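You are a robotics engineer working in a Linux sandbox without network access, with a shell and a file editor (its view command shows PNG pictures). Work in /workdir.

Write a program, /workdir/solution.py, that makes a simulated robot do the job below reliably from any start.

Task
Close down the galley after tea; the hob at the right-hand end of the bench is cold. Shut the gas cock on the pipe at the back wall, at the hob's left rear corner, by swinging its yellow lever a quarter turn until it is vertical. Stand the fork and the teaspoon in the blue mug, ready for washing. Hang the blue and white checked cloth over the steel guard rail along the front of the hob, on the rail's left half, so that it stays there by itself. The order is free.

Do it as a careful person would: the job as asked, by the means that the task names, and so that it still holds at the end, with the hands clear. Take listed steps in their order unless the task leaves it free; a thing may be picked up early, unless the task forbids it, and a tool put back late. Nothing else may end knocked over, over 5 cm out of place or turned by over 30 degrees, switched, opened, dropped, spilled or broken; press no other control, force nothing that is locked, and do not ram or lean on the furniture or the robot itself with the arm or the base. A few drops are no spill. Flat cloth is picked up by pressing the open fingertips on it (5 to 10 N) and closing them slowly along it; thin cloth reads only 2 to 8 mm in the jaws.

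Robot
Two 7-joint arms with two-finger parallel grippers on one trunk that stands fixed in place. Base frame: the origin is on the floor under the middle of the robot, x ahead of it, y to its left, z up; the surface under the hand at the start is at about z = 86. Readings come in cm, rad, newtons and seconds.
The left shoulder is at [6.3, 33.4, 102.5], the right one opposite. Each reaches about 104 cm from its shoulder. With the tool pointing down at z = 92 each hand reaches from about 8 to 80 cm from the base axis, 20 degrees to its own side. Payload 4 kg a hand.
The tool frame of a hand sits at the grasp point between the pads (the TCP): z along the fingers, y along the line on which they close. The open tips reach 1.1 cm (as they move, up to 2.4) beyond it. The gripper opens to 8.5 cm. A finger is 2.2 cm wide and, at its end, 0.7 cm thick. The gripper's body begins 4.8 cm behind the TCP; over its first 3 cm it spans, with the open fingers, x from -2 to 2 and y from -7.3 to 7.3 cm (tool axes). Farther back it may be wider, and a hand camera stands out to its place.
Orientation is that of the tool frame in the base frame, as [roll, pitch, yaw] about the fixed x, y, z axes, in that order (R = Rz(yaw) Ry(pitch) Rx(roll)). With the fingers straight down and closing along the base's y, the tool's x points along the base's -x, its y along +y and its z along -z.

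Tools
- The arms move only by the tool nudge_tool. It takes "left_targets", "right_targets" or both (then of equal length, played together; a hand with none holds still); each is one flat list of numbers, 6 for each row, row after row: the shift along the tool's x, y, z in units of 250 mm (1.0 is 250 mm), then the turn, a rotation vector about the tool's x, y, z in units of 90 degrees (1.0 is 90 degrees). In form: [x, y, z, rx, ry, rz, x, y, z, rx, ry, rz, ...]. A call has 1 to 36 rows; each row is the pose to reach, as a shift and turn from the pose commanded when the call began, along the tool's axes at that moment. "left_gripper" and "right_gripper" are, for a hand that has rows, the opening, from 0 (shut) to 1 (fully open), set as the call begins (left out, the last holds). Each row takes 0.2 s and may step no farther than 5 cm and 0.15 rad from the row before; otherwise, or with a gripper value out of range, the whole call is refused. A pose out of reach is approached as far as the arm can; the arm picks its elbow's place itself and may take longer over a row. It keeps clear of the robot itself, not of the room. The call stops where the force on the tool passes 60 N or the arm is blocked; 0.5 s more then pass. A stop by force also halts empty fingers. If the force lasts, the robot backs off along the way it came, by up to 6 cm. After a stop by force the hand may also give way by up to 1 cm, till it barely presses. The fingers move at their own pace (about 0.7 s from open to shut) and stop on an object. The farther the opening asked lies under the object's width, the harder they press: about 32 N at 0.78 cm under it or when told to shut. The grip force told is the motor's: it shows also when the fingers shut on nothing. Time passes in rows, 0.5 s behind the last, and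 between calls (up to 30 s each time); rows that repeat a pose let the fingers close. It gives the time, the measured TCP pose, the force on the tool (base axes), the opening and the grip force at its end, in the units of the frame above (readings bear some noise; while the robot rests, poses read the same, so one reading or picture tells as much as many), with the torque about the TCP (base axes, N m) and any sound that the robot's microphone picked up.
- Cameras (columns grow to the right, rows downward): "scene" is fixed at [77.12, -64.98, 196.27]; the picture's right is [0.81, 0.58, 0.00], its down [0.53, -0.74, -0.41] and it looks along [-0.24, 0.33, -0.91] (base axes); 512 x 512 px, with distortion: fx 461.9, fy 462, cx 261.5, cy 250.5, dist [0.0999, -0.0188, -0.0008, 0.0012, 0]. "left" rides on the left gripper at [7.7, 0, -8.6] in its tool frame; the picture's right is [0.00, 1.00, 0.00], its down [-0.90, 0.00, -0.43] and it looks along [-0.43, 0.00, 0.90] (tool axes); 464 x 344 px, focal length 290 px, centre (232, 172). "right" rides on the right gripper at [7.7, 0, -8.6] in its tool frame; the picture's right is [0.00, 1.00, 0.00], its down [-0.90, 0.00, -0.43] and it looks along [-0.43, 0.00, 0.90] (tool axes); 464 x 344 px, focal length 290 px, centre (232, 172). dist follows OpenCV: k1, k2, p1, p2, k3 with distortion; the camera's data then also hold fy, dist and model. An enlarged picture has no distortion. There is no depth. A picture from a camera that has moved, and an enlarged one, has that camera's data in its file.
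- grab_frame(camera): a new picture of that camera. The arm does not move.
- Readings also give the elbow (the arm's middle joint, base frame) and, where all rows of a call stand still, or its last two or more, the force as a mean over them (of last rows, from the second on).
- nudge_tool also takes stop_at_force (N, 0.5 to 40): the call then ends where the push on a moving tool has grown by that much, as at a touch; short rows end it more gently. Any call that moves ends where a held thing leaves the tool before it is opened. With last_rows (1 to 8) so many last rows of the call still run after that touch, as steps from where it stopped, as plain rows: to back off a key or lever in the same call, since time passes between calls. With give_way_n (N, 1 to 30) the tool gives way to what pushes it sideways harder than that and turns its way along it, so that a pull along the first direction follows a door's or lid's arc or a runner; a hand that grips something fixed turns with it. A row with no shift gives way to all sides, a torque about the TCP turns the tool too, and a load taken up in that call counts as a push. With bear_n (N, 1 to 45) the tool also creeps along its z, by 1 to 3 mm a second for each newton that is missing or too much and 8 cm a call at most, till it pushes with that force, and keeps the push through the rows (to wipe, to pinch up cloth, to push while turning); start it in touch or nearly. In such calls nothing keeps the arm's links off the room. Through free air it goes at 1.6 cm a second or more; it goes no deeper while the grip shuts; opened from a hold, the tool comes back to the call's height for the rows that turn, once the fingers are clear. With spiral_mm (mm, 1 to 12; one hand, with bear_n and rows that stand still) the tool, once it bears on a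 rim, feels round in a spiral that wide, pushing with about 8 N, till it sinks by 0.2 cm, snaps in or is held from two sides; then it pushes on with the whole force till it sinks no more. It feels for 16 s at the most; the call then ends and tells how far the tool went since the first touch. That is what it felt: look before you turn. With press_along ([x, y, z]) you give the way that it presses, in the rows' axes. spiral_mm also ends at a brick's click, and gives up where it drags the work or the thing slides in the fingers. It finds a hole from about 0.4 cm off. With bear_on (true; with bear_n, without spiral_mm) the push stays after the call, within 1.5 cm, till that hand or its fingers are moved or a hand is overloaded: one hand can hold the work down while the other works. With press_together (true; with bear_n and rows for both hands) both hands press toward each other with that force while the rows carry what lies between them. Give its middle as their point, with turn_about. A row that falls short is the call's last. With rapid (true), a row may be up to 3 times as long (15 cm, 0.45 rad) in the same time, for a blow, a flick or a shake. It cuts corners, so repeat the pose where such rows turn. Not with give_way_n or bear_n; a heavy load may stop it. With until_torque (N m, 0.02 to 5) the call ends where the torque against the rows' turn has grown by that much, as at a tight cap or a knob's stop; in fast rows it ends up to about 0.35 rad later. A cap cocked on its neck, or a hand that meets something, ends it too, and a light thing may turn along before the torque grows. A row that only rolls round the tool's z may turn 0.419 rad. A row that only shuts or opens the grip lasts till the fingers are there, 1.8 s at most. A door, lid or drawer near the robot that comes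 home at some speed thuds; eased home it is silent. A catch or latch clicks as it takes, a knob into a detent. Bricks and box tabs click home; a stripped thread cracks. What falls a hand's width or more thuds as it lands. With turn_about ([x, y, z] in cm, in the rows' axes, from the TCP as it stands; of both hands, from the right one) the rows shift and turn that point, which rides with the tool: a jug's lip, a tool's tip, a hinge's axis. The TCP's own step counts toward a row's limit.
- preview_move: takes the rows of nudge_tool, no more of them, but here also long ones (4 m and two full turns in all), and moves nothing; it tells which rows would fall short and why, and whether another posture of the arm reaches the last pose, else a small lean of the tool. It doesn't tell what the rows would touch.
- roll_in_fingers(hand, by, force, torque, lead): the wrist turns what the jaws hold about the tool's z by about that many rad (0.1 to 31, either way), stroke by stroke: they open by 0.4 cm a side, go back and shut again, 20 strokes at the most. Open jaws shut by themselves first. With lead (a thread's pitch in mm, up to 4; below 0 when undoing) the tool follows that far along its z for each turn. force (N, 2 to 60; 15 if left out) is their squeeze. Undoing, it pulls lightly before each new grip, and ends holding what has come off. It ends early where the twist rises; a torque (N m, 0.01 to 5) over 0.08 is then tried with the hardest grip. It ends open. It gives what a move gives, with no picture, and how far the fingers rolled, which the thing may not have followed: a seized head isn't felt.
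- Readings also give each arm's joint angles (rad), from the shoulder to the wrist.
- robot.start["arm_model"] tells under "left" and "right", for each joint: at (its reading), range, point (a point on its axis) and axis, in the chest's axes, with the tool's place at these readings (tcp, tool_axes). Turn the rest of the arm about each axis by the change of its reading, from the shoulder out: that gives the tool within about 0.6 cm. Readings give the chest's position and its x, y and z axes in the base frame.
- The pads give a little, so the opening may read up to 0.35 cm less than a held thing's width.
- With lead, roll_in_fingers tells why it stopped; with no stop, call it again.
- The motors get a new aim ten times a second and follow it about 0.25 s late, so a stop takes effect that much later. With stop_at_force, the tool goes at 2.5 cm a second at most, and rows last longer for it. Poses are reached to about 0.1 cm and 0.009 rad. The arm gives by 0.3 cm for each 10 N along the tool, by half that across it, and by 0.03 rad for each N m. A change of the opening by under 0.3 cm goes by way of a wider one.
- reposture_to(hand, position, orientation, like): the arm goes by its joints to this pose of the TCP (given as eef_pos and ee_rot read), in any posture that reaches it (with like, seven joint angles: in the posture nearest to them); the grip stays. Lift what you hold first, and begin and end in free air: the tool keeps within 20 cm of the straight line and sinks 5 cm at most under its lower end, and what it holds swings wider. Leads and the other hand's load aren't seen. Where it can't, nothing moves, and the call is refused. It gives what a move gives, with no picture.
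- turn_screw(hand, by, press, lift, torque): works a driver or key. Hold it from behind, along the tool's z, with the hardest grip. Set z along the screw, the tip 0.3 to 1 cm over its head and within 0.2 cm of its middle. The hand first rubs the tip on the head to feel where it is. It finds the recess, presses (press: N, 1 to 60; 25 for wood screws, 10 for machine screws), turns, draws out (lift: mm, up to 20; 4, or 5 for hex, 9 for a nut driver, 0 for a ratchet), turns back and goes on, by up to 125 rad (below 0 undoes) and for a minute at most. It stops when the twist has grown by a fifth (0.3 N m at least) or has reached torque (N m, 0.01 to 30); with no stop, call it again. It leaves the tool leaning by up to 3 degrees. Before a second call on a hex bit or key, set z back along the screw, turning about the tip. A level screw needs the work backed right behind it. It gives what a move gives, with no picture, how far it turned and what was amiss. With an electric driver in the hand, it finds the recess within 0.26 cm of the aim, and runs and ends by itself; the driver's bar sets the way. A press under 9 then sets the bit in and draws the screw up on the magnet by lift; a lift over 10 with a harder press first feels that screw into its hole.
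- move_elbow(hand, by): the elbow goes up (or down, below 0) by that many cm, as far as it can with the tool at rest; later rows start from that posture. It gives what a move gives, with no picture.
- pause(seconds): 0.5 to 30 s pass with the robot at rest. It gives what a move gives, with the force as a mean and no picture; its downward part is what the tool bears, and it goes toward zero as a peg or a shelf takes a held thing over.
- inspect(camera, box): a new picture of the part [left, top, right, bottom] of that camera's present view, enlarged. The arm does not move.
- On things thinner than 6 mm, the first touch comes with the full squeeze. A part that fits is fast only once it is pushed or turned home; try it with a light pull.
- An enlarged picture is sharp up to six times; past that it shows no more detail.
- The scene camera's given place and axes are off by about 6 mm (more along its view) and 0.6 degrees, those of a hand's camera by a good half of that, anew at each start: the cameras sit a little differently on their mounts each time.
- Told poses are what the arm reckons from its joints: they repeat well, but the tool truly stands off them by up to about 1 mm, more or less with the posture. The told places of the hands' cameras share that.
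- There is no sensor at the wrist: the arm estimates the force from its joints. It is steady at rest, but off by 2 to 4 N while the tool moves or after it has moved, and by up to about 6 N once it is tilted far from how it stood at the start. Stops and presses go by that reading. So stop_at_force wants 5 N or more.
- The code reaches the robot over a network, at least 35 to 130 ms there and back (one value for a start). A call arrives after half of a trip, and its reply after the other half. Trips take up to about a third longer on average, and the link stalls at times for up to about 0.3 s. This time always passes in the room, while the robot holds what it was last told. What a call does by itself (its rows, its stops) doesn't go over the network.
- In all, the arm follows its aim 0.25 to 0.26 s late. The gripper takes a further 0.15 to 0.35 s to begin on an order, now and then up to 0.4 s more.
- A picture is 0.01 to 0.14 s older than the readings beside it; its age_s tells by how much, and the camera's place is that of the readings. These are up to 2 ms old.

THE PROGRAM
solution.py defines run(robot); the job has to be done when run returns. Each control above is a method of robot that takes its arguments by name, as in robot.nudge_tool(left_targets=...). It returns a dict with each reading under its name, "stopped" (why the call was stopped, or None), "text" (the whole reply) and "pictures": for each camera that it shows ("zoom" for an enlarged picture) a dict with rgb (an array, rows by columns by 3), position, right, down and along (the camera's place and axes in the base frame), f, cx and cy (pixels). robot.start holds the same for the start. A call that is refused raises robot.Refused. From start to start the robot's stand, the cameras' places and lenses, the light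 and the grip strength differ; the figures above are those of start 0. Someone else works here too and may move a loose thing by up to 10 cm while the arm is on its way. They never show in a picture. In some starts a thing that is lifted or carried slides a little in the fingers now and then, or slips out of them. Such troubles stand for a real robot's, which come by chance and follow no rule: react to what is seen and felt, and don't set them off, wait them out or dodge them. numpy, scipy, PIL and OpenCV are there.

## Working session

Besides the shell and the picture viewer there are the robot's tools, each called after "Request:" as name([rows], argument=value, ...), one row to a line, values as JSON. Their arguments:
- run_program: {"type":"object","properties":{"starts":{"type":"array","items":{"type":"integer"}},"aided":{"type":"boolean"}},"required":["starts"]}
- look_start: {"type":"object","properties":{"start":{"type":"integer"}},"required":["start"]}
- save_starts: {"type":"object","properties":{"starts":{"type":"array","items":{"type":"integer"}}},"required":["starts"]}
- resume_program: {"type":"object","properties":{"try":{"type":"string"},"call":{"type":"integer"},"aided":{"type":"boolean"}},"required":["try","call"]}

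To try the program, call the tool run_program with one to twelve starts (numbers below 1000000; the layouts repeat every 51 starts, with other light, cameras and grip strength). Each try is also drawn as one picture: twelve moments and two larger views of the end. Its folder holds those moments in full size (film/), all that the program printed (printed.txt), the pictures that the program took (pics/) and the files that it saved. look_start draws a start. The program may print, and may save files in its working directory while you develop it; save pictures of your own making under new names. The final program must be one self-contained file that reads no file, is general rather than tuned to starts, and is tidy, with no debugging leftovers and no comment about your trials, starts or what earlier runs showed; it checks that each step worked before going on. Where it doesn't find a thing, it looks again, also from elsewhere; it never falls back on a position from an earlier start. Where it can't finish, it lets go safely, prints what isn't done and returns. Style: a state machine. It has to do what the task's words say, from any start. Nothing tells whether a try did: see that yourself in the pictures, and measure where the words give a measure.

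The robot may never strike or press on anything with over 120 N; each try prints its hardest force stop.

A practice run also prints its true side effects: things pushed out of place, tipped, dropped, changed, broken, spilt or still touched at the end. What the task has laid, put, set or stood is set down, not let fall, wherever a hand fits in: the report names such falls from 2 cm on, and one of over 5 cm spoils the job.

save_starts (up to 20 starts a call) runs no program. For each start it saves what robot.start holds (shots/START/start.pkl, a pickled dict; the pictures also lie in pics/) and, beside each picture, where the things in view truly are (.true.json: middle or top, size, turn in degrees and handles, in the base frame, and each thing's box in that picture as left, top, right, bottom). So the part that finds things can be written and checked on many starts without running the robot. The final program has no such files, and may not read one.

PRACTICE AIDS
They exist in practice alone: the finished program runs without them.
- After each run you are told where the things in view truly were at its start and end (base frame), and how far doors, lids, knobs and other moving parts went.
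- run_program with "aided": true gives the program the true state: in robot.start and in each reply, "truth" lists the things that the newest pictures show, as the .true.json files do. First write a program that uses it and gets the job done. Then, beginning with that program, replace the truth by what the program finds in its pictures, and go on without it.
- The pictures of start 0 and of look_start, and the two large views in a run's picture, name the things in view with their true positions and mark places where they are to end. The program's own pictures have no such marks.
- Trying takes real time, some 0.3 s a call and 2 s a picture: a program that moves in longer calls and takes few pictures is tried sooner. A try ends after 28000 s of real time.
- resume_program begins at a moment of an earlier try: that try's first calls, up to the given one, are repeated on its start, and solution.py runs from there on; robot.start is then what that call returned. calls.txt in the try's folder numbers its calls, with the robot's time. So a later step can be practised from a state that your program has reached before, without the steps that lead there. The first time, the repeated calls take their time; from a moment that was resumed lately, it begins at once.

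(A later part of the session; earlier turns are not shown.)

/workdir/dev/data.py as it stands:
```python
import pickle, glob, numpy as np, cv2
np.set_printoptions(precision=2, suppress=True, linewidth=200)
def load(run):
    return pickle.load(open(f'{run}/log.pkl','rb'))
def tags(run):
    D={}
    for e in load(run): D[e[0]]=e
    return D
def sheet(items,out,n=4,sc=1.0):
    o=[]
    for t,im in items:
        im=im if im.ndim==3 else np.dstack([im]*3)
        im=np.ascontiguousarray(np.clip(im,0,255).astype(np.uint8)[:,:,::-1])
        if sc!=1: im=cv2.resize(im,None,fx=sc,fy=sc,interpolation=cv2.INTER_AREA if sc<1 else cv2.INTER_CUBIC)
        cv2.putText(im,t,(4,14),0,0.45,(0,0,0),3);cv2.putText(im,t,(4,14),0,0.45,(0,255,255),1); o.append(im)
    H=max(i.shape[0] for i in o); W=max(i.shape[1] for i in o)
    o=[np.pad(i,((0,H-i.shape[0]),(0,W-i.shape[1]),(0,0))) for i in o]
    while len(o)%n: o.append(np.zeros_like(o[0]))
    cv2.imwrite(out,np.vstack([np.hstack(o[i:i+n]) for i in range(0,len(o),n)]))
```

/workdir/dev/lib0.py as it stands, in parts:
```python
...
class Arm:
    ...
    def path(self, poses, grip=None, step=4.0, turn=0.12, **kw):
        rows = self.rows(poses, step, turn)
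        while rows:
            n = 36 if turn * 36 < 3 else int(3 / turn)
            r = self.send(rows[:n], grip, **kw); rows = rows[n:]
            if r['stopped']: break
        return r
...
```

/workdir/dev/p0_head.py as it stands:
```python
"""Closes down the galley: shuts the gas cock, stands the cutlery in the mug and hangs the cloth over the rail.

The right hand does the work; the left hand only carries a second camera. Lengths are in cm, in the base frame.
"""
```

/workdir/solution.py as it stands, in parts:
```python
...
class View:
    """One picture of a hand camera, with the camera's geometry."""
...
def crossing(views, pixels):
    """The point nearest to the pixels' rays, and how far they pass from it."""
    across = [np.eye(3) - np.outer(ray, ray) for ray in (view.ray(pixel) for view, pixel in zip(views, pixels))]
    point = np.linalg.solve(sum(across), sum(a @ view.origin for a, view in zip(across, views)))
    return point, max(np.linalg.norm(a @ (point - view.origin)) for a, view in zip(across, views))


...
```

```bash
cd /workdir; cat dev/p3_job.py
```

```text
# ---------------------------------------------------------------- the job

COCK = "shutting the gas cock"
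FORK = "standing the fork in the mug"
SPOON = "standing the teaspoon in the mug"
CLOTH = "hanging the cloth over the rail"
LENGTHS = {FORK: (16.7, 23.0), SPOON: (12.0, 16.7)}
TRIES = 8
FINGER = 2.4
FULL_OPENING = 8.5


class Job:
    """A state machine: each state is a method that does one step, checks it and returns the next state."""

    def __init__(self, robot):
        self.right, self.left = Arm(robot, "right", (0.0, 1.4, 0.0)), Arm(robot, "left", (1.3, -1.0, -1.0))
        self.troubles = (Slipped, Hindered, robot.Refused)
        self.tries = dict.fromkeys((COCK, FORK, SPOON, CLOTH), 0)
        self.done, self.last_seen, self.chore = set(), {}, None
        self.rail = self.mug = self.backdrop = None
        self.lever = self.pivot = self.outward = None
        self.swing = UP
        self.piece = self.stub = self.droop = None
        self.cloth_gap = 0.35
        self.pinch = self.edge = self.hang = None
        self.way_back = []

    def work(self):
        state = self.survey
        while state:
            try:
                state = state()
            except self.troubles as trouble:
                print(f"Trouble while {self.chore or 'looking round'}: {trouble}")
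                state = self.recover

    # ------------------------------------------------------------ shared steps

    def facing(self, azimuth, lift):
        """Tool axes as by aim, with the azimuth counted from the way into the hob."""
        return aim(heading(self.rail.inward) + azimuth, lift)

    def has_room(self, position, rotation, opening, gap):
        """Tells whether the hand can come to this pose along its fingers, and keep that gap to the rail."""
        outline = position + gripper_outline(opening * FULL_OPENING) @ rotation.T
        least = min(self.rail.distances(outline - back * rotation[:, 2]).min() for back in (0, 1, 2))
        return least > 1.05 + gap and self.right.reaches(position, rotation)

    def bench_views(self):
        """Looks down at the bench from one place after another, first near where the wanted thing was last seen."""
        change = 3 * (self.tries[self.chore] - 1) % 9
        places = ((18, 20, 0, 15), (-9, -4, 90, 20), (-5, 20, 0, 15), (24, 18, 0, 40), (-9, -24, 90, 20), (12, 32, 0, 15), (8, 8, 0, 5))
        poses = [(self.rail.place(depth + change / 3, left - change, 30), self.facing(azimuth, lift)) for depth, left, azimuth, lift in places]
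        if self.chore in self.last_seen:
            poses.sort(key=lambda pose: np.linalg.norm(pose[0] + 22 * pose[1][:, 2] - self.last_seen[self.chore]))
        self.right.grip(1.0)
        for pose in poses:
            self.right.travel(*pose)
            yield self.right.look()

    def touch_bench(self):
        """Lowers the fingertips onto the bench, or onto cloth that lies on it."""
        ahead = self.right.rotation[:, 2]
        for _ in range(2):
            self.right.shift((BENCH + 1.0 - self.right.position[2]) / ahead[2] * ahead, step=0.4, touch=7)
            if self.right.position[2] < BENCH + FINGER + 1.0:
                return
        raise Hindered("something is in the way of the fingers")

    def come_near(self, position, rotation, opening):
        """Brings the hand down along its fingers, to 4 cm short of the pose."""
        self.right.travel(position - 11 * rotation[:, 2], rotation)
        self.right.grip(opening)
        if self.right.move(position - 4 * rotation[:, 2], step=1, touch=10):
            raise Hindered("something is in the way of the hand")

    def take_hold(self, widest):
        """Tells whether the shut fingers have something of the expected width between them."""
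        self.right.holding = 0.1 < self.right.opening < widest
        self.way_back = [(self.right.position, self.right.rotation)]
        return self.right.holding

    def carry(self, *poses, **options):
        self.way_back = list(poses[::-1]) + self.way_back
        self.right.follow(poses, **options)

    def rest_left(self):
        self.left.travel(*camera_pose(self.rail.place(20, 60, 40), self.rail.place(42, 18, 4)))

    def again(self, state):
        """Repeats a step, while tries are left."""
        self.tries[self.chore] += 1
        return state if self.tries[self.chore] < TRIES else self.recover

    # ------------------------------------------------------------ general states

    def survey(self):
        """Finds the guard rail, from which the rest of the galley is laid out."""
        self.left.travel(np.array([45, 28, BENCH + 32]), aim(0, 20))
        rounds = (((36, -28, 30, 12), (40, -42, 26, 5), (40, -64, 26, 5), (48, -66, 29, -5), (48, -44, 29, -5)),
                  ((38, -16, 34, 10), (38, -40, 34, 10), (38, -66, 36, 10), (46, -68, 38, 0), (46, -28, 36, 0)),
                  ((54, -14, 36, 5), (54, -40, 38, 5), (52, -66, 38, 5), (32, -64, 36, 8), (32, -34, 36, 8)))
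        for places in rounds:
            views = []
            for x, y, height, lift in places:
                self.right.travel(np.array([x, y, BENCH + height]), aim(0, lift))
                views.append(self.right.look())
            self.rail = find_rail(views)
            if self.rail:
                return self.choose
        print("The hob's guard rail was not found.")
        return self.finish

    def choose(self):
        self.backdrop = None
        for chore, state in ((COCK, self.find_cock), (FORK, self.find_piece), (SPOON, self.find_piece), (CLOTH, self.find_cloth)):
            if chore not in self.done and self.tries[chore] < TRIES:
                self.chore = chore
                self.tries[chore] += 1
                return state
        return self.finish

    def not_found(self):
        """A search from all places in vain uses up several tries."""
        self.tries[self.chore] += 3
        return self.choose

    def recover(self):
        """Backs the hand off to free air after a trouble."""
        if self.right.holding:
            return self.put_down
        with suppress(*self.troubles):
            self.right.shift(-5 * self.right.rotation[:, 2], step=1.5)
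        with suppress(*self.troubles):
            self.right.move(at_height(self.right.position, max(self.right.position[2] - BENCH, 24)), step=3)
        if self.rail is None:
            self.tries[COCK] += 3
            return self.survey if self.tries[COCK] < TRIES else self.finish
        return self.check_piece if self.backdrop else self.choose

    def put_down(self):
        """Sets what the hand holds back where it was taken from."""
        self.backdrop = None
        with suppress(*self.troubles):
            self.right.follow(self.way_back[:-1], step=3)
        with suppress(*self.troubles):
            self.right.move(at_height(self.right.position, FINGER), step=0.5, touch=7)
        with suppress(*self.troubles):
            self.right.release(0.4)
        return self.recover

    def finish(self):
        with suppress(*self.troubles):
            self.right.move(at_height(self.right.position, max(self.right.position[2] - BENCH, 32)))
        for chore in self.tries:
            print(("Done: " if chore in self.done else "Not done: ") + chore)

    # ------------------------------------------------------------ gas cock

    def find_cock(self):
        """Looks for the lever on the wall behind the hob's left side."""
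        views = []
        for place in ((28, 7, 28), (28, -3, 28), (24, 14, 24), (22, 2, 22), (20, -6, 32), (20, 10, 34)):
            self.right.travel(self.rail.place(*place), self.facing(0, 92))
            views.append(self.right.look())
            lever = find_lever(*views[-2:]) if len(views) > 1 else None
            if lever:
                break
        else:
            return self.not_found
        self.right.grip(0.0)
        self.lever = self.examine_lever(lever.hub if self.pivot is None else self.pivot)
        if self.lever is None or self.lever_is_vertical():
            return self.leave_cock
        if self.pivot is None:
            self.pivot = self.lever.hub + self.lever.along
            self.outward = self.rail.leftward * np.sign(self.lever.along @ self.rail.leftward)
        return self.swing_lever

    def examine_lever(self, pivot):
        views = []
        for back, left, rise in ((16, 5, 1), (14.5, -4, -2)):
            self.right.move(pivot - back * self.rail.inward + left * self.rail.leftward + rise * UP, self.facing(-8, 90))
            views.append(self.right.look())
        return find_lever(*views)

    def lever_angle(self):
        """Degrees from level, in the plane of the wall."""
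        return math.degrees(math.atan2(abs(self.lever.along[2]), abs(self.lever.along @ self.rail.leftward)))

    def lever_is_vertical(self):
        return self.lever_angle() > 86

    def swing_lever(self):
        """Pushes the lever round its pivot with the side of the shut fingers, until its stop is felt."""
        def beside(degrees, gap):
            cos, sin = math.cos(math.radians(degrees)), math.sin(math.radians(degrees))
            along, onward = cos * self.outward + sin * self.swing, cos * self.swing - sin * self.outward
            aside = self.lever.width / 2 + 1.1 * cos + 0.7 * sin + gap
            return self.pivot + (self.lever.length - 2.5) * along - aside * onward - 0.8 * self.rail.inward

        start = self.lever_angle() * np.sign((self.lever.middle - self.pivot) @ self.swing)
        self.right.move(beside(start, 0.9) - 6 * self.rail.inward)
        if self.right.move(beside(start, 0.9), step=0.5, touch=9):
            raise Hindered("the fingers met something on the way to the lever")
        arc = [beside(degrees, 0) for degrees in np.arange(start, 86, 8)] + [beside(90, gap) for gap in np.arange(0.3, -1.3, -0.25)]
        stopped = self.right.follow([(point, self.right.rotation) for point in arc], step=0.5, touch=9)
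        stuck = stopped and np.linalg.norm(self.right.position - beside(start, 0)) < 1.0
        self.right.shift(1.2 * unit(beside(start if stuck else 80, 1) - beside(start if stuck else 80, 0)))
        self.right.shift(-8 * self.rail.inward)
        if stuck and abs(start) < 10:
            self.swing = -self.swing
        self.lever = self.examine_lever(self.pivot)
        return self.leave_cock

    def leave_cock(self):
        if self.lever and self.lever_is_vertical():
            self.done.add(COCK)
        self.right.move(self.rail.place(26, 8, 28))
        return self.choose

    # ------------------------------------------------------------ cutlery

    def staging(self):
        """Where the right hand waits, short of the mug."""
        return self.rail.place(17, 16.5, 18), self.facing(50, 20)

    def watch_mug(self):
        """Looks at the mug from the side with the left hand's camera."""
        place = self.mug.foot - 18 * self.rail.inward + 24 * self.rail.leftward + 38 * UP
        self.left.travel(*camera_pose(place, self.mug.foot + 12 * UP))
        return self.left.look()

    def locate_mug(self):
        views = []
        for place in ((10, 44, 40), (30, 50, 42), (20, 38, 38), (2, 34, 40), (34, 42, 38)):
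            self.left.travel(*camera_pose(self.rail.place(*place), self.rail.place(42, 18, 4)))
            views.append(self.left.look())
            self.mug = find_mug(views[-3:]) if len(views) > 1 else None
            if self.mug:
                self.mug = find_mug(views[-2:] + [self.watch_mug()]) or self.mug
                break
        return self.mug

    def pick_out(self, view):
        """The wanted piece, if the view shows it lying on the bench."""
        shortest, longest = LENGTHS[self.chore]
        mug = view.on_level(view.project(self.mug.rim), BENCH)
        return next((piece for piece in find_cutlery(view, self.rail)
                     if shortest < piece.length < longest and np.linalg.norm(piece.middle - mug) > 7), None)

    def find_piece(self):
        if self.mug is None:
            self.right.travel(*self.staging())
            if not self.locate_mug():
                return self.not_found
        self.rest_left()
        for view in self.bench_views():
            self.piece = self.pick_out(view)
            if self.piece:
                return self.hover_over_piece
        return self.not_found

    def grasp_pose(self):
        """Across the handle, the camera toward its end, leaning a little away from the rail if need be; None without room."""
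        self.stub = self.piece.stub
        spot = at_height(self.piece.at(self.stub), 0)
        for roll, gap in ((0, 0.8), (4, 0.8), (-4, 0.8), (8, 0.4), (-8, 0.4)):
            rotation = aim(heading(-self.piece.along), 0, roll)
            if self.has_room(spot - FINGER * rotation[:, 2], rotation, 0.4, gap):
                return spot - FINGER * rotation[:, 2], rotation
        return None

    def hover_over_piece(self):
        """Looks again from above, until the piece lies where it was expected."""
        for _ in range(4):
            self.last_seen[self.chore] = self.piece.middle
            spot = self.piece.at(4.0)
            away, gap = self.rail.way_out(spot)
            self.right.travel(at_height(spot + max(7 - gap, 0) * away, 22), aim(heading(-self.piece.along)))
            expected, self.piece = self.piece, self.pick_out(self.right.look()) or self.piece
            if np.linalg.norm(self.piece.end - expected.end) < 2 and self.piece.along @ expected.along > 0.99:
                return self.grasp_piece if self.grasp_pose() else self.draw_piece
        return self.choose

    def draw_piece(self):
        """Reaches behind a piece that lies too near the rail for a grasp, and draws it out along the bench."""
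        away, _ = self.rail.way_out(self.piece.at(self.stub))
        slant = self.piece.along @ away
        spot = at_height(self.piece.at(np.clip(0.55 - 0.8 * slant, 0.25, 0.6) * self.piece.length), 0)
        behind, end = 1.2 + 1.5 * abs(slant), max(5.7 - self.rail.way_out(spot)[1], 1.0)

        def hooking(way, lift, roll):
            rotation = aim(heading(-away), lift, roll)
            return spot + way * away - rotation @ (-1.1, 0, FINGER), rotation

        lean = next(((lift, roll) for lift in range(8, 37, 4) for roll in (0, 20, -20, 35, -35)
                     if self.has_room(*hooking(-behind, lift, roll), 0.0, 0.3)), None)
        if lean is None:
            return self.not_found
        self.come_near(*hooking(-behind, *lean), 0.0)
        self.touch_bench()
        rise = self.right.position[2] - hooking(-behind, *lean)[0][2] + 0.2
        poses = [hooking(way, lift, lean[1]) for way, lift in np.linspace((-behind, lean[0]), (end, 6), 5)]
        self.right.follow([(position + rise * UP, rotation) for position, rotation in poses], step=0.5, turn=0.04, touch=12)
        self.right.shift(4 * UP - 0.8 * away, step=1)
        self.right.shift(14 * UP, grip=1.0)
        self.piece.end = self.piece.end + end * away
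        return self.again(self.hover_over_piece)

    def grasp_piece(self):
        """Comes down on the handle, watching that it stays put, and shuts the fingers along the bench, or just clear of cloth."""
        self.come_near(*self.grasp_pose(), 0.4)
        view = self.right.look()
        self.piece = retrace_handle(view, self.rail, self.piece)
        pose = self.piece and self.grasp_pose()
        if pose is None:
            return self.recover
        position, rotation = pose
        checks = [dot for dot in find_checks(view, 0.3) if np.linalg.norm(dot - at_height(position, 0)) < 6]
        self.right.move(position - 3 * rotation[:, 2], rotation)
        self.touch_bench()
        if checks:
            self.right.shift(self.cloth_gap * UP)
        if retrace_handle(self.right.look(), self.rail, self.piece) is None:
            return self.recover
        self.right.grip(0.0)
        if not self.take_hold(widest=1.8):
            self.cloth_gap -= 0.1 * bool(checks)
            self.right.grip(0.4)
            return self.recover
        self.carry((self.right.position - 4 * rotation[:, 2], rotation), step=1)
        if checks and not checks_stay(checks, self.right.look()):
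            self.cloth_gap += 0.15
            return self.put_down
        return self.carry_piece

    def carry_piece(self):
        """Carries the piece low over the bench and round the hob, so that it cannot drop in there."""
        position, rotation = self.right.position, self.right.rotation
        depth, left = self.rail.depth_and_left(position)
        lacking = 3 - self.rail.depth_and_left(self.piece.at(np.array([0, self.piece.length])))[1].min()
        if lacking > 0:
            if depth < 0:
                position = self.rail.place(-7, left, 6.5)
                rotation = self.facing(math.copysign(90, rotation[:, 0] @ self.rail.leftward), 0)
                self.carry((position, rotation), step=2, turn=0.08)
            position = position + lacking * self.rail.leftward + UP
            self.carry((position, rotation), step=3)
        self.carry((at_height(position, 13), rotation), step=2)
        if np.linalg.norm(turn_between(rotation, self.staging()[1])) > 1.6:
            self.carry((at_height(self.staging()[0], 22), rotation), step=3)
            self.right.travel(self.right.position, self.staging()[1])
        self.carry(self.staging(), step=3, turn=0.08)
        self.droop = -6.0
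        return self.aim_piece

    def tip_pose(self, back, height):
        """The pose that holds the piece head down and leaning away, its tip that far back from the mug's axis."""
        reach, droop = self.piece.length - self.stub, math.radians(self.droop)
        tip = np.array([-reach * math.cos(droop), 0, 3.4 + reach * math.sin(droop)])
        rotation = self.facing(35, float(np.clip(54 - self.droop, 30, 58)))
        return self.mug.foot - back * unit(rotation[:, 2] * (1, 1, 0)) + height * UP - rotation @ tip, rotation

    def mug_stays(self, view):
        """Takes the mug's place from the view; tells whether it is seen about where it was."""
        mug = find_mug([view], self.mug)
        if mug is None:
            return False
        way, self.mug = np.linalg.norm(mug.rim - self.mug.rim), mug
        return way < 1.5

    def aim_piece(self):
        """Brings the tip over the mug, and sees from the side how the piece sits in the fingers."""
        self.right.move(*self.staging(), step=3, turn=0.08)
        self.backdrop = self.watch_mug()
        if not self.mug_stays(self.backdrop):
            if find_mug([self.backdrop], self.mug) is None and not self.locate_mug():
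                return self.put_down
            return self.again(self.aim_piece)
        above = self.mug.rim[2] - BENCH + 4
        self.right.move(*self.tip_pose(0, above), step=3, turn=0.08)
        view = self.left.look()
        if not self.mug_stays(view):
            return self.again(self.aim_piece)
        position, rotation = self.right.measured
        hold = held_handle(self.backdrop, view, position + 2 * rotation[:, 2], rotation, self.stub, self.piece.length)
        self.droop, self.stub = hold or (self.droop, self.stub)
        if self.droop < -20 or self.piece.length - self.stub < 9:
            self.right.move(*self.staging(), step=3, turn=0.08)
            return self.put_down
        self.right.move(*self.tip_pose(0, above - 2.5), step=2, turn=0.08)
        return self.stand_piece

    def stand_piece(self):
        """Lowers the head to the floor of the mug and lets the handle down onto the rim."""
        mug = find_mug([self.left.look()], self.mug)
        if mug and np.linalg.norm(mug.rim - self.mug.rim) > 1.5:
            self.right.shift(3 * UP)
            return self.again(self.aim_piece)
        if self.right.move(*self.tip_pose(1.0, 3.0), step=0.8, touch=9):
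            self.right.move(*self.tip_pose(0, self.mug.rim[2] - BENCH + 4), step=2)
            return self.again(self.aim_piece)
        self.right.move(*self.tip_pose(2.0, 0.6 if self.done & set(LENGTHS) else 0.0), step=0.3, touch=7)
        self.right.release(0.3)
        self.right.shift(-6 * self.right.rotation[:, 2], step=1.5)
        self.right.shift(6 * UP)
        return self.check_piece

    def check_piece(self):
        """The piece stands if a new handle leans on the rim and the piece is not on the bench beside the mug."""
        backdrop, self.backdrop = self.backdrop, None
        self.right.move(*self.staging())
        standing = self.mug is not None and new_handle(backdrop, self.left.look(), self.mug) > 0.09
        if standing:
            self.last_seen[self.chore] = self.mug.foot
            self.rest_left()
            if self.pick_out(next(self.bench_views())) is None:
                self.done.add(self.chore)
        return self.choose

    # ------------------------------------------------------------ cloth

    def find_cloth(self):
        self.rest_left()
        if CLOTH not in self.last_seen:
            self.last_seen[CLOTH] = self.rail.place(0, 20, 0)
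        dots = next((dots for dots in (find_checks(view, 0.4) for view in self.bench_views()) if len(dots) >= 6), None)
        if dots is None:
            return self.not_found
        for _ in range(3):
            self.last_seen[CLOTH] = middle = dots.mean(0)
            self.right.travel(at_height(middle + self.rail.inward, 25), self.facing(0, 8))
            dots = find_checks(self.right.look(), 0.4)
            if len(dots) < 6:
                break
            if np.linalg.norm(dots.mean(0) - middle) < 2.5:
                return self.choose_pinch(dots)
        return self.choose

    def choose_pinch(self, dots):
        """Picks the middle of an edge, by preference the far one, where the hand has room."""
        centre, size, degrees = cv2.minAreaRect(dots[:, :2].astype(np.float32))
        options = []
        for quarter in range(4):
            edge = level(degrees + 90 * quarter)
            spot = at_height(centre, 0) + size[quarter % 2] / 2 * edge
            nearest = dots[np.argmin(np.linalg.norm(dots - spot, axis=1))]
            spot = (spot if np.linalg.norm(nearest - spot) < 2.5 else nearest) - edge
            for azimuth in (heading(edge if edge @ self.rail.inward > 0 else -edge), heading(self.rail.inward)):
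                pose = at_height(spot, FINGER), aim(azimuth)
                if self.has_room(*pose, 0.7, 0.5) and not self.rail.encloses(spot):
                    options.append((edge @ self.rail.inward, pose, edge))
        if not options:
            return self.not_found
        _, self.pinch, self.edge = max(options, key=lambda option: option[0])
        return self.pinch_cloth

    def pinch_cloth(self):
        self.come_near(*self.pinch, 0.7)
        offsets = (find_checks(self.right.look(), 0.4) - self.pinch[0]) * (1, 1, 0)
        if not len(offsets) or np.linalg.norm(offsets, axis=1).min() > 3 or (offsets @ self.edge).max() > 3.5:
            return self.recover
        self.touch_bench()
        for opening in (0.5, 0.3, 0.1, 0.0):
            self.right.grip(opening, bear_n=7)
        if not self.take_hold(widest=2.5):
            self.right.grip(0.7)
            return self.recover
        return self.carry_cloth

    def carry_cloth(self):
        """Lifts the cloth, takes it round the rail's corner to the middle of its left half, and sees how it hangs."""
        position, rotation = self.right.position, self.facing(0, 0)
        depth, left = self.rail.depth_and_left(position)
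        self.carry((position + 10 * UP - 3 * self.edge, self.right.rotation), step=2)
        if left > 5 or depth > 0:
            self.carry((self.rail.place(0, max(left - 4, 12), 26), rotation), (self.rail.place(-5.8, 10, 26), rotation), step=2)
        self.carry((at_height(self.rail.at(0.24) - 5.8 * self.rail.inward, 26), rotation), step=2)
        self.last_seen[CLOTH] = self.right.position
        for place in ((20, 48, 34), (12, 40, 32), (6, 44, 36)):
            self.left.travel(*camera_pose(self.rail.place(*place), at_height(self.rail.at(0.24), 14)))
            self.hang = hanging_length(self.left.look(), self.right.position - FINGER * UP)
            if self.hang and self.right.position[2] - FINGER - self.hang > BENCH + 1.5:
                return self.drape_cloth
            if self.hang:
                self.right.shift(6 * UP, step=2)
        return self.put_down

    def drape_cloth(self):
        """Draws the cloth over the rail until its weight is shared between both sides, and lets it down."""
        top, inward, radius = self.rail.at(0.24) + 0.5 * UP, self.rail.inward, 0.445 * self.hang
        arc = [top + radius * (math.sin(angle) * inward + math.cos(angle) * UP) + FINGER * UP for angle in np.radians(range(0, 91, 15))]
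        self.right.follow([(point, self.right.rotation) for point in [arc[0] - 4.3 * inward - 0.8 * UP] + arc], step=1)
        down = [top + max(0.72 * radius, 4) * inward - 0.5 * UP, top + 4 * inward - 1.5 * UP]
        self.right.follow([(point, self.right.rotation) for point in down], step=0.5, touch=10)
        self.right.release(0.4)
        self.right.shift(18 * UP + inward, step=1.5)
        return self.check_cloth

    def check_cloth(self):
        self.right.grip(1.0)
        for depth, lift in ((1, 12), (8, -3)):
            views = []
            for left in (3, -3):
                self.right.move(at_height(self.rail.at(0.24) + depth * self.rail.inward + left * self.rail.leftward, 27), self.facing(0, lift))
                views.append(self.right.look())
            share = cloth_over_rail(views, self.rail)
            if share and 0.05 < share < 0.42:
                self.done.add(CLOTH)
                break
        return self.choose


def run(robot):
    Job(robot).work()
```

```bash
cd /workdir; cat dev/build.sh dev/hook.py dev/sc_base.py dev/sc4.py dev/v.py dev/lg.sh; ls runs | tail -30
```

```text
#!/bin/bash
# build.sh [extra files...] : clean program without args
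cd /workdir/dev; cat p0_head.py p1_vision.py p2_arm.py p3_job.py "$@" > ../solution.py; python3 -m py_compile ../solution.py && wc -l ../solution.py; rm -rf ../__pycache__


# ================= development hook (not part of the final program)
import pickle, traceback, time, functools
np.set_printoptions(precision=2, suppress=True, linewidth=200)
_T, _P, _S = [], [], {}
def _say(*a): _T.append(' '.join(str(x) for x in a))
def _wrapf(name):
    f = globals()[name]
    def g(*a, **k):
        t = time.process_time(); r = f(*a, **k)
        s = r
        if name == 'find_cutlery': s = [(p.end[:2], round(p.degrees), round(p.length, 1)) for p in r]
        if name == 'retrace_handle' and r: s = (r.end[:2], round(r.degrees, 1))
        if name == 'find_checks': s = (len(r), r.min(0)[:2], r.max(0)[:2]) if len(r) else 0
        if name == 'find_lever' and r: s = (r.hub, r.tip, round(r.width, 2))
        _say('    ', name, s, '%.1fs' % (time.process_time() - t))
        return r
    globals()[name] = g
for _n in ('find_rail', 'find_mug', 'find_lever', 'find_cutlery', 'retrace_handle', 'held_handle', 'new_handle', 'hanging_length', 'cloth_over_rail', 'find_checks', 'checks_stay'): _wrapf(_n)
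def _wrapm(name):
    f = getattr(Job, name)
    def g(self, *a, **k):
        _S['job'] = self
        if name != 'retrace_handle': _S['state'] = name; _say('STATE', name, 't', _S.get('clock'), 'call', _S.get('calls'), self.chore if name in ('find_piece',) else '')
        r = f(self, *a, **k)
        return r
    g.__name__ = name; setattr(Job, name, g)
for _n in ('survey choose not_found recover put_down finish find_cock swing_lever leave_cock find_piece hover_over_piece draw_piece grasp_piece carry_piece aim_piece '
           'stand_piece check_piece find_cloth pinch_cloth carry_cloth drape_cloth check_cloth').split():
    if hasattr(Job, _n): _wrapm(_n)
class _Spy:
    def __init__(self, robot): self._r = robot; self.start = robot.start; self.Refused = robot.Refused
    def __getattr__(self, name):
        f = getattr(self._r, name)
        def g(**k):
            _S['calls'] = _S.get('calls', 0) + 1
            try: r = f(**k)
            except self.Refused as e:
                _say('  REFUSED', name, e); raise
            _S['clock'] = r.get('clock', _S.get('clock'))
            if name == 'grab_frame':
                job = _S['job']; side = k['camera']
                _P.append((_S.get('state'), side, r['pictures'][side], getattr(job, side).opening, job.right.measured, r.get('truth')))
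                _say('  pic', len(_P) - 1, side)
            elif name in ('nudge_tool', 'reposture_to'):
                side = k.get('hand') or ('left' if 'left_targets' in k else 'right')
                _say('  ', name[:5], side[0], r[side + '_eef_pos'], 'o', r[side + '_opening'], 'F', r[side + '_wrist_force'], 'el', r[side + '_elbow'][2],
                     {a: b for a, b in k.items() if a in ('stop_at_force', 'bear_n')} or '', (r['stopped'] or '').replace('the force on the tool changed by as much as was asked', 'TOUCH').split(';')[0])
            return r
        return g
_run = run
def run(robot):
    try: _run(_Spy(robot))
    except Exception: _say(traceback.format_exc()); print(traceback.format_exc()[-300:])
    pickle.dump(_P, open('log.pkl', 'wb')); open('log.txt', 'w').write('\n'.join(_T) + '\n')


# ---- scenario base (aided, dev only): rail and mug from the true layout
def _truth(self, name, cam='right'):
    t = _S['robot'].grab_frame(camera=cam)['truth']; t = t['things'] if isinstance(t, dict) else t
    return next((x for x in t if x['name'] == name), None)
_init = Job.__init__
def _scen(self, robot):
    _init(self, robot); _S['robot'] = robot; _S['job'] = self
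    t = robot.start['truth']; t = t['things'] if isinstance(t, dict) else t
    ys = {'teaspoon': -45, 'fork': -20, 'cereal bowl': 3.5, 'dish cloth': -17.9}
    x = next(x for x in t if x['name'] in ys); dy = self.dy = round(x['centre'][1] - ys[x['name']])
    self.rail = Rail(np.array([38.17, -36.46 + dy, 93.96]), np.array([37.87, -83.96 + dy, 93.96]))
    self.mug = Mug(np.array([84.3, -24.2 + dy, 93.5]), 4.42)
    self.seed = int(np.asarray(robot.start['pictures']['scene']['rgb']).sum())
    self.survey = lambda: _FIRST(self)
Job.__init__ = _scen
def _until(self, state, *ends):
    while state and state.__name__ not in ends and getattr(state, '_name', None) not in ends:
        try: state = state()
        except self.troubles as trouble:
            _say('TROUBLE', trouble); state = self.recover
    return state
Piece.stub = property(lambda self: _S['stub'])
def _FIRST(self):
    R = self.right; rng = np.random.default_rng(self.seed)
    self.left.travel(np.array([45, 28, BENCH + 32]), aim(0, 20))
    R.travel(self.rail.place(-9, -4, 30), self.facing(90, 20))
    self.done = {COCK, FORK, CLOTH}; self.chore = SPOON; self.last_seen[SPOON] = self.rail.place(-7, -8, 0)
    state = self.find_piece
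    for k in range(20):
        _S['stub'] = stub = (3.4, 6.3, 6.3, 3.4)[k % 4]
        self.tries[SPOON] = 1
        state = _until(self, state, 'grasp_piece', 'finish')
        if state.__name__ == 'finish': break
        t = _truth(self, 'teaspoon'); stage = 'lift'; o = None
        home = np.array([31, -46 + self.dy + 7 - stub, 0])
        try:
            state = self.grasp_piece(); o = R.opening
            if state.__name__ == 'carry_piece':
                stage = 'carry'
                R.follow([(at_height(home + [0, y, 0], h), aim(90)) for y, h in ((0, 6.5), (6, 7), (-3, 6.5), (6, 7), (0, 6.5))], step=2)
                stage = 'hold'; R.grip(0); R.grip(0); stage = 'down'
                R.move(at_height(home, 2.6), step=0.7); stage = 'ok'; o2 = R.opening
                R.release(0.4)
                with suppress(Hindered): R.shift(UP)
                R.shift(14 * UP, grip=1.0)
                self.piece = Piece(at_height(home + [0, stub, 0], 0.8), -90, 14); state = self.hover_over_piece
            else: stage = 'nograsp'
        except self.troubles as e:
            state = self.recover
        _say('RES stub', stub, 'tilt', t and t['tilt'], 'open', o, stage)
    return None
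import sys
from data import *
run=sys.argv[1]; run=run if '/' in run else '../runs/'+run
n=int(sys.argv[2]); sc=float(sys.argv[3]); P=load(run)
sheet([(f'{i} {P[i][0]}',P[i][2]['rgb']) for i in map(int,sys.argv[4:])],'s1.png',n=n,sc=sc)
#!/bin/bash
# lg.sh run-prefix : short log
for r in /workdir/runs/$1*; do echo "== $r"; grep -v "^   nudge.* $\|^   repos.* $\|STATE choose\|^  pic" $r/log.txt | sed 's/np.float64//g; s/array//g; s/standing the //; s/ in the mug//; s/ [0-9.]*s$//; s/  */ /g' | cut -c1-${2:-150}; done
010_start5
010_start7
010_start9
011_start0
012_start0
013_start0
013_start1
013_start12
013_start5
014_start100
014_start101
015_start19
015_start20
016_start21
016_start22
017_start23
017_start24
018_start24
018_start29
019_start20
019_start29
020_start20
020_start29
021_start0
021_start12
021_start29
021_start7
022_start0
022_start12
022_start29
```

```bash
cd /workdir; dev/build.sh; grep -n "RES" runs/022_start12/log.txt; tail -60 runs/022_start12/log.txt | cut -c1-200
```

```text
1284 ../solution.py
20:RES stub 3.4 tilt 0 open 3.35 nograsp
51:RES stub 6.3 tilt 0 open 0.68 hold
90:RES stub 6.3 tilt 0 open 0.68 ok
116:RES stub 3.4 tilt 5 open 0.88 ok
142:RES stub 3.4 tilt 5 open 0.84 ok
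168:RES stub 6.3 tilt 18 open 0.68 ok
187:RES stub 6.3 tilt 18 open None lift
223:RES stub 3.4 tilt 18 open 0.28 ok
246:RES stub 3.4 tilt 13 open 0.24 carry
282:RES stub 6.3 tilt 13 open 0.68 ok
308:RES stub 6.3 tilt 18 open 0.68 ok
334:RES stub 3.4 tilt 18 open 0.28 ok
357:RES stub 3.4 tilt 18 open 0.28 carry
391:RES stub 6.3 tilt 18 open 3.4 nograsp
416:RES stub 6.3 tilt 18 open 3.44 nograsp
441:RES stub 3.4 tilt 18 open 3.4 nograsp
466:RES stub 3.4 tilt 18 open 3.4 nograsp
491:RES stub 6.3 tilt 18 open 3.4 nograsp
516:RES stub 6.3 tilt 18 open 3.4 nograsp
541:RES stub 3.4 tilt 18 open 3.4 nograsp
  pic 81 right
     find_cutlery [(array([ 26.19, -41.68]), 322, np.float64(11.1))] 1.3s
  pic 82 right
STATE grasp_piece t 549.6 call 325 
   nudge r [29.65, -44.34, 99.41] o 8.53 F [0.5, 2.1, 1.3] el 144.49  
   nudge r [29.64, -44.35, 99.42] o 3.4 F [0.6, 2.0, 0.9] el 144.5  
   nudge r [29.64, -44.37, 92.37] o 3.4 F [0.0, -0.2, 1.0] el 144.49 {'stop_at_force': 10} 
  pic 83 right
     retrace_handle None 0.1s
RES stub 6.3 tilt 18 open 3.4 nograsp
STATE recover t 558.4 call 329 
   nudge r [29.67, -44.4, 97.46] o 3.4 F [1.8, 0.6, 0.7] el 144.51  
   nudge r [29.66, -44.42, 110.04] o 3.4 F [-0.3, 1.2, 1.2] el 144.19  
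STATE choose t 561.7 call 331 
STATE find_piece t 561.7 call 331 standing the teaspoon in the mug
   nudge l [61.72, 17.33, 116.74] o 8.53 F [-1.1, 0.3, 0.6] el 140.9  
   nudge r [29.65, -44.43, 109.99] o 8.53 F [0.0, 0.8, 1.1] el 144.3  
   repos r [30.17, -43.46, 116.04] o 8.53 F [0.2, 1.4, 0.2] el 144.61  
  pic 84 right
     find_cutlery [(array([ 25.84, -41.23]), 322, np.float64(11.5))] 1.2s
   nudge r [29.99, -63.41, 115.97] o 8.53 F [-0.2, 0.8, 1.0] el 141.09  
  pic 85 right
     find_cutlery [(array([ 24.71, -40.37]), 321, np.float64(13.1))] 1.2s
STATE hover_over_piece t 570.4 call 337 
   repos r [27.82, -42.9, 108.05] o 8.53 F [1.5, 0.5, 1.6] el 143.9  
  pic 86 right
     find_cutlery [(array([ 26.1 , -41.61]), 322, np.float64(11.2))] 1.2s
  pic 87 right
STATE grasp_piece t 574.6 call 340 
   nudge r [29.63, -44.36, 99.41] o 8.53 F [0.2, 1.1, 0.7] el 144.49  
   nudge r [29.61, -44.34, 99.37] o 3.4 F [0.4, 1.1, 0.5] el 144.49  
   nudge r [29.63, -44.35, 92.37] o 3.4 F [0.6, 0.2, 1.5] el 144.49 {'stop_at_force': 10} 
  pic 88 right
     retrace_handle None 0.1s
RES stub 6.3 tilt 18 open 3.4 nograsp
STATE recover t 582.8 call 344 
   nudge r [29.64, -44.33, 97.45] o 3.4 F [0.1, 0.0, 1.6] el 144.5  
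   nudge r [29.59, -44.42, 110.03] o 3.4 F [1.7, 1.0, 1.3] el 144.2  
STATE choose t 586.1 call 346 
STATE find_piece t 586.1 call 346 standing the teaspoon in the mug
   nudge l [61.72, 17.33, 116.74] o 8.53 F [-0.3, -1.8, 0.4] el 140.9  
   nudge r [29.59, -44.42, 109.99] o 8.53 F [1.3, 1.5, 1.6] el 144.2  
   repos r [30.15, -43.39, 116.02] o 8.53 F [0.4, 0.9, -0.4] el 144.59  
  pic 89 right
     find_cutlery [(array([ 25.73, -41.11]), 322, np.float64(11.6))] 1.3s
   nudge r [30.02, -63.43, 115.97] o 8.53 F [0.8, 1.0, 0.3] el 141.1  
  pic 90 right
     find_cutlery [(array([ 24.79, -40.35]), 321, np.float64(13.1))] 1.3s
STATE hover_over_piece t 595.1 call 352 
   repos r [27.88, -42.87, 108.05] o 8.53 F [0.6, 1.0, 2.4] el 143.99  
  pic 91 right
     find_cutlery [(array([ 26.07, -41.63]), 322, np.float64(11.2))] 1.4s
  pic 92 right
STATE grasp_piece t 599.5 call 355 
   nudge r [27.44, -42.58, 99.39] o 8.53 F [0.5, 0.2, 1.2] el 144.29  
   nudge r [27.43, -42.57, 99.42] o 3.4 F [0.9, 0.0, 1.2] el 144.28  
   nudge r [27.44, -42.52, 92.41] o 3.4 F [0.4, 0.9, 0.8] el 144.61 {'stop_at_force': 10} 
  pic 93 right
     retrace_handle None 0.1s
RES stub 3.4 tilt 18 open 3.4 nograsp
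```

```bash
cd /workdir/dev; python3 v.py 022_start12 3 1.0 84 85 86 88 93 91
```

```text
(no output)
```

View /workdir/dev/s1.png

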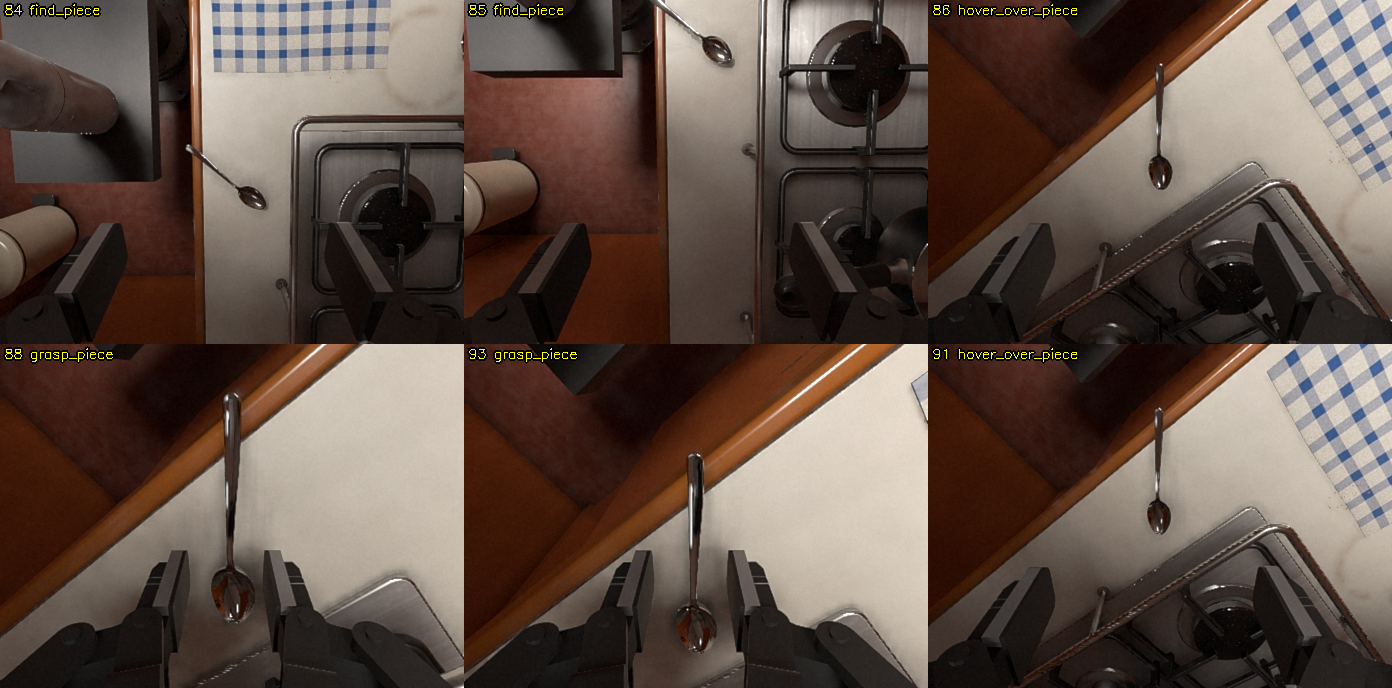

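```bash
cd /workdir/dev; cat data.py; ls; ls ../runs/022_start12; cat > t_lip.py <<'E'
from data import *
import importlib.util,sys
sys.path.insert(0,'..')
import solution as S, numpy as np
P=load('../runs/022_start12')
V={i:S.View(P[i][2],P[i][3]) for i in (84,85,86,88,93)}
# handle end pixel (read from the sheet)
px={84:(187,147),86:(232,64),88:(232,49),93:(231,109)}
print(S.crossing([V[i] for i in px],list(px.values())))
for i in V: print(i,V[i].origin)
print([ (x['name'],x) for x in (P[87][5]['things'] if isinstance(P[87][5],dict) else P[87][5]) if x['name']=='teaspoon'])
E
python3 t_lip.py; rm -rf ../__pycache__
```

```text
import pickle, glob, numpy as np, cv2
np.set_printoptions(precision=2, suppress=True, linewidth=200)
def load(run):
    return pickle.load(open(f'{run}/log.pkl','rb'))
def tags(run):
    D={}
    for e in load(run): D[e[0]]=e
    return D
def sheet(items,out,n=4,sc=1.0):
    o=[]
    for t,im in items:
        im=im if im.ndim==3 else np.dstack([im]*3)
        im=np.ascontiguousarray(np.clip(im,0,255).astype(np.uint8)[:,:,::-1])
        if sc!=1: im=cv2.resize(im,None,fx=sc,fy=sc,interpolation=cv2.INTER_AREA if sc<1 else cv2.INTER_CUBIC)
        cv2.putText(im,t,(4,14),0,0.45,(0,0,0),3);cv2.putText(im,t,(4,14),0,0.45,(0,255,255),1); o.append(im)
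    H=max(i.shape[0] for i in o); W=max(i.shape[1] for i in o)
    o=[np.pad(i,((0,H-i.shape[0]),(0,W-i.shape[1]),(0,0))) for i in o]
    while len(o)%n: o.append(np.zeros_like(o[0]))
    cv2.imwrite(out,np.vstack([np.hstack(o[i:i+n]) for i in range(0,len(o),n)]))
build.sh
data.py
exp1.py
exp2.py
exp3.py
exp4.py
exp5.py
exp6.py
geo.py
hook.py
lg.sh
lib0.py
m.png
m2.png
mont.py
new_cut.py
old_cut.py
p0_head.py
p1_vision.py
p2_arm.py
p3_job.py
r1.py
resume_base.py
s1.png
s2.png
sc1.py
sc2.py
sc2a.py
sc3.py
sc4.py
sc_base.py
sheet.py
solution_v1.py
t_close.py
t_col.py
t_cut.py
t_cut2.py
t_dbg.py
t_held.py
t_hook.py
t_ik.py
t_lev.py
t_mug.py
t_mug2.py
t_rail.py
t_sheet.py
t_ut.py
tab.py
v.py
calls.txt
film
film.png
log.pkl
log.txt
pics
printed.txt
solution.py
(array([ 23.98, -39.66,  87.22]), np.float64(0.1593830844695251))
84 [ 30.21 -39.09 126.84]
85 [ 30.   -59.1  126.77]
86 [ 21.85 -37.94 116.75]
88 [ 23.64 -39.37 101.11]
93 [ 21.46 -37.6  101.14]
[('teaspoon', {'name': 'teaspoon', 'centre': [29.7, -43.9, 86.7], 'size': [14.0, 2.9, 1.4], 'yaw': -38.0, 'tilt': 18, 'foot_top_z': [85.6, 87.9], 'handles': [[28.2, -42.7, 86.7]]})]
```

```bash
cd /workdir; grep -h "TOUCH" runs/0{13,14,15,16,17,18,22}*/log.txt 2>/dev/null | grep "o 3\.[34]" | awk '{print $5}' | tr -d ']' | sort -n | awk '{a[NR]=$1} END{print a[1],a[int(NR*0.1)],a[int(NR/2)],a[int(NR*0.9)],a[NR],NR}'; grep "STATE" runs/013_start1/log.txt | head -50; cat dev/t_close.py | head -40
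```

```text
88.24 88.29 88.4 88.51 88.61 75
from data import *
exec(open('p1_vision.py').read())
S=[]
for run in sorted(glob.glob('../runs/010_*')):
    dy=[0,10,5][int(run.split('start')[1])%3]
    for tag,pic,T,p,R,o in load(run):
        if tag.startswith('P2'):
            name=tag[2:]; S.append((run[-7:],name,pic,o,dy,T[name]['centre'],T[name]['yaw']))
P=load('../runs/011_start0')
for i,name,c,y in ((16,'fork',[63,-20,0],-90),(17,'fork',[63,-20,0],-90),(26,'teaspoon',[31,-45,0],-90),(27,'teaspoon',[31,-45,0],-90),(30,'teaspoon',[30.8,-36.5,0],-91),(31,'teaspoon',[30.8,-36.5,0],-91)):
    S.append((f's0 {i}',name,P[i][2],P[i][3],0,c,y))
for n,name,pic,o,dy,c,yaw in S:
    rail=Rail(np.array([38,-36.4+dy,94]),np.array([38,-84+dy,94]))
    L={'fork':19.5,'teaspoon':14}[name]; T=Piece(at_height(np.array(c)-level(yaw)*L/2,.8),yaw,L); v=View(pic,o); M=Marks(v,rail); out=[]
    for ds,dt,da in ((0,0,0),(.6,.6,2),(-.6,-.6,-3),(2.5,0,0),(0,2,0)):
        s=retrace_handle(v,rail,Piece(T.at(ds,dt),yaw+da,L))
        out.append(None if s is None else np.round([(s.end-T.end)@T.along,(s.at(4)-T.end)@level(yaw+90),s.degrees-yaw],1))
    print(n,name[:4],M.contrasts(T)[:4],*out)
```

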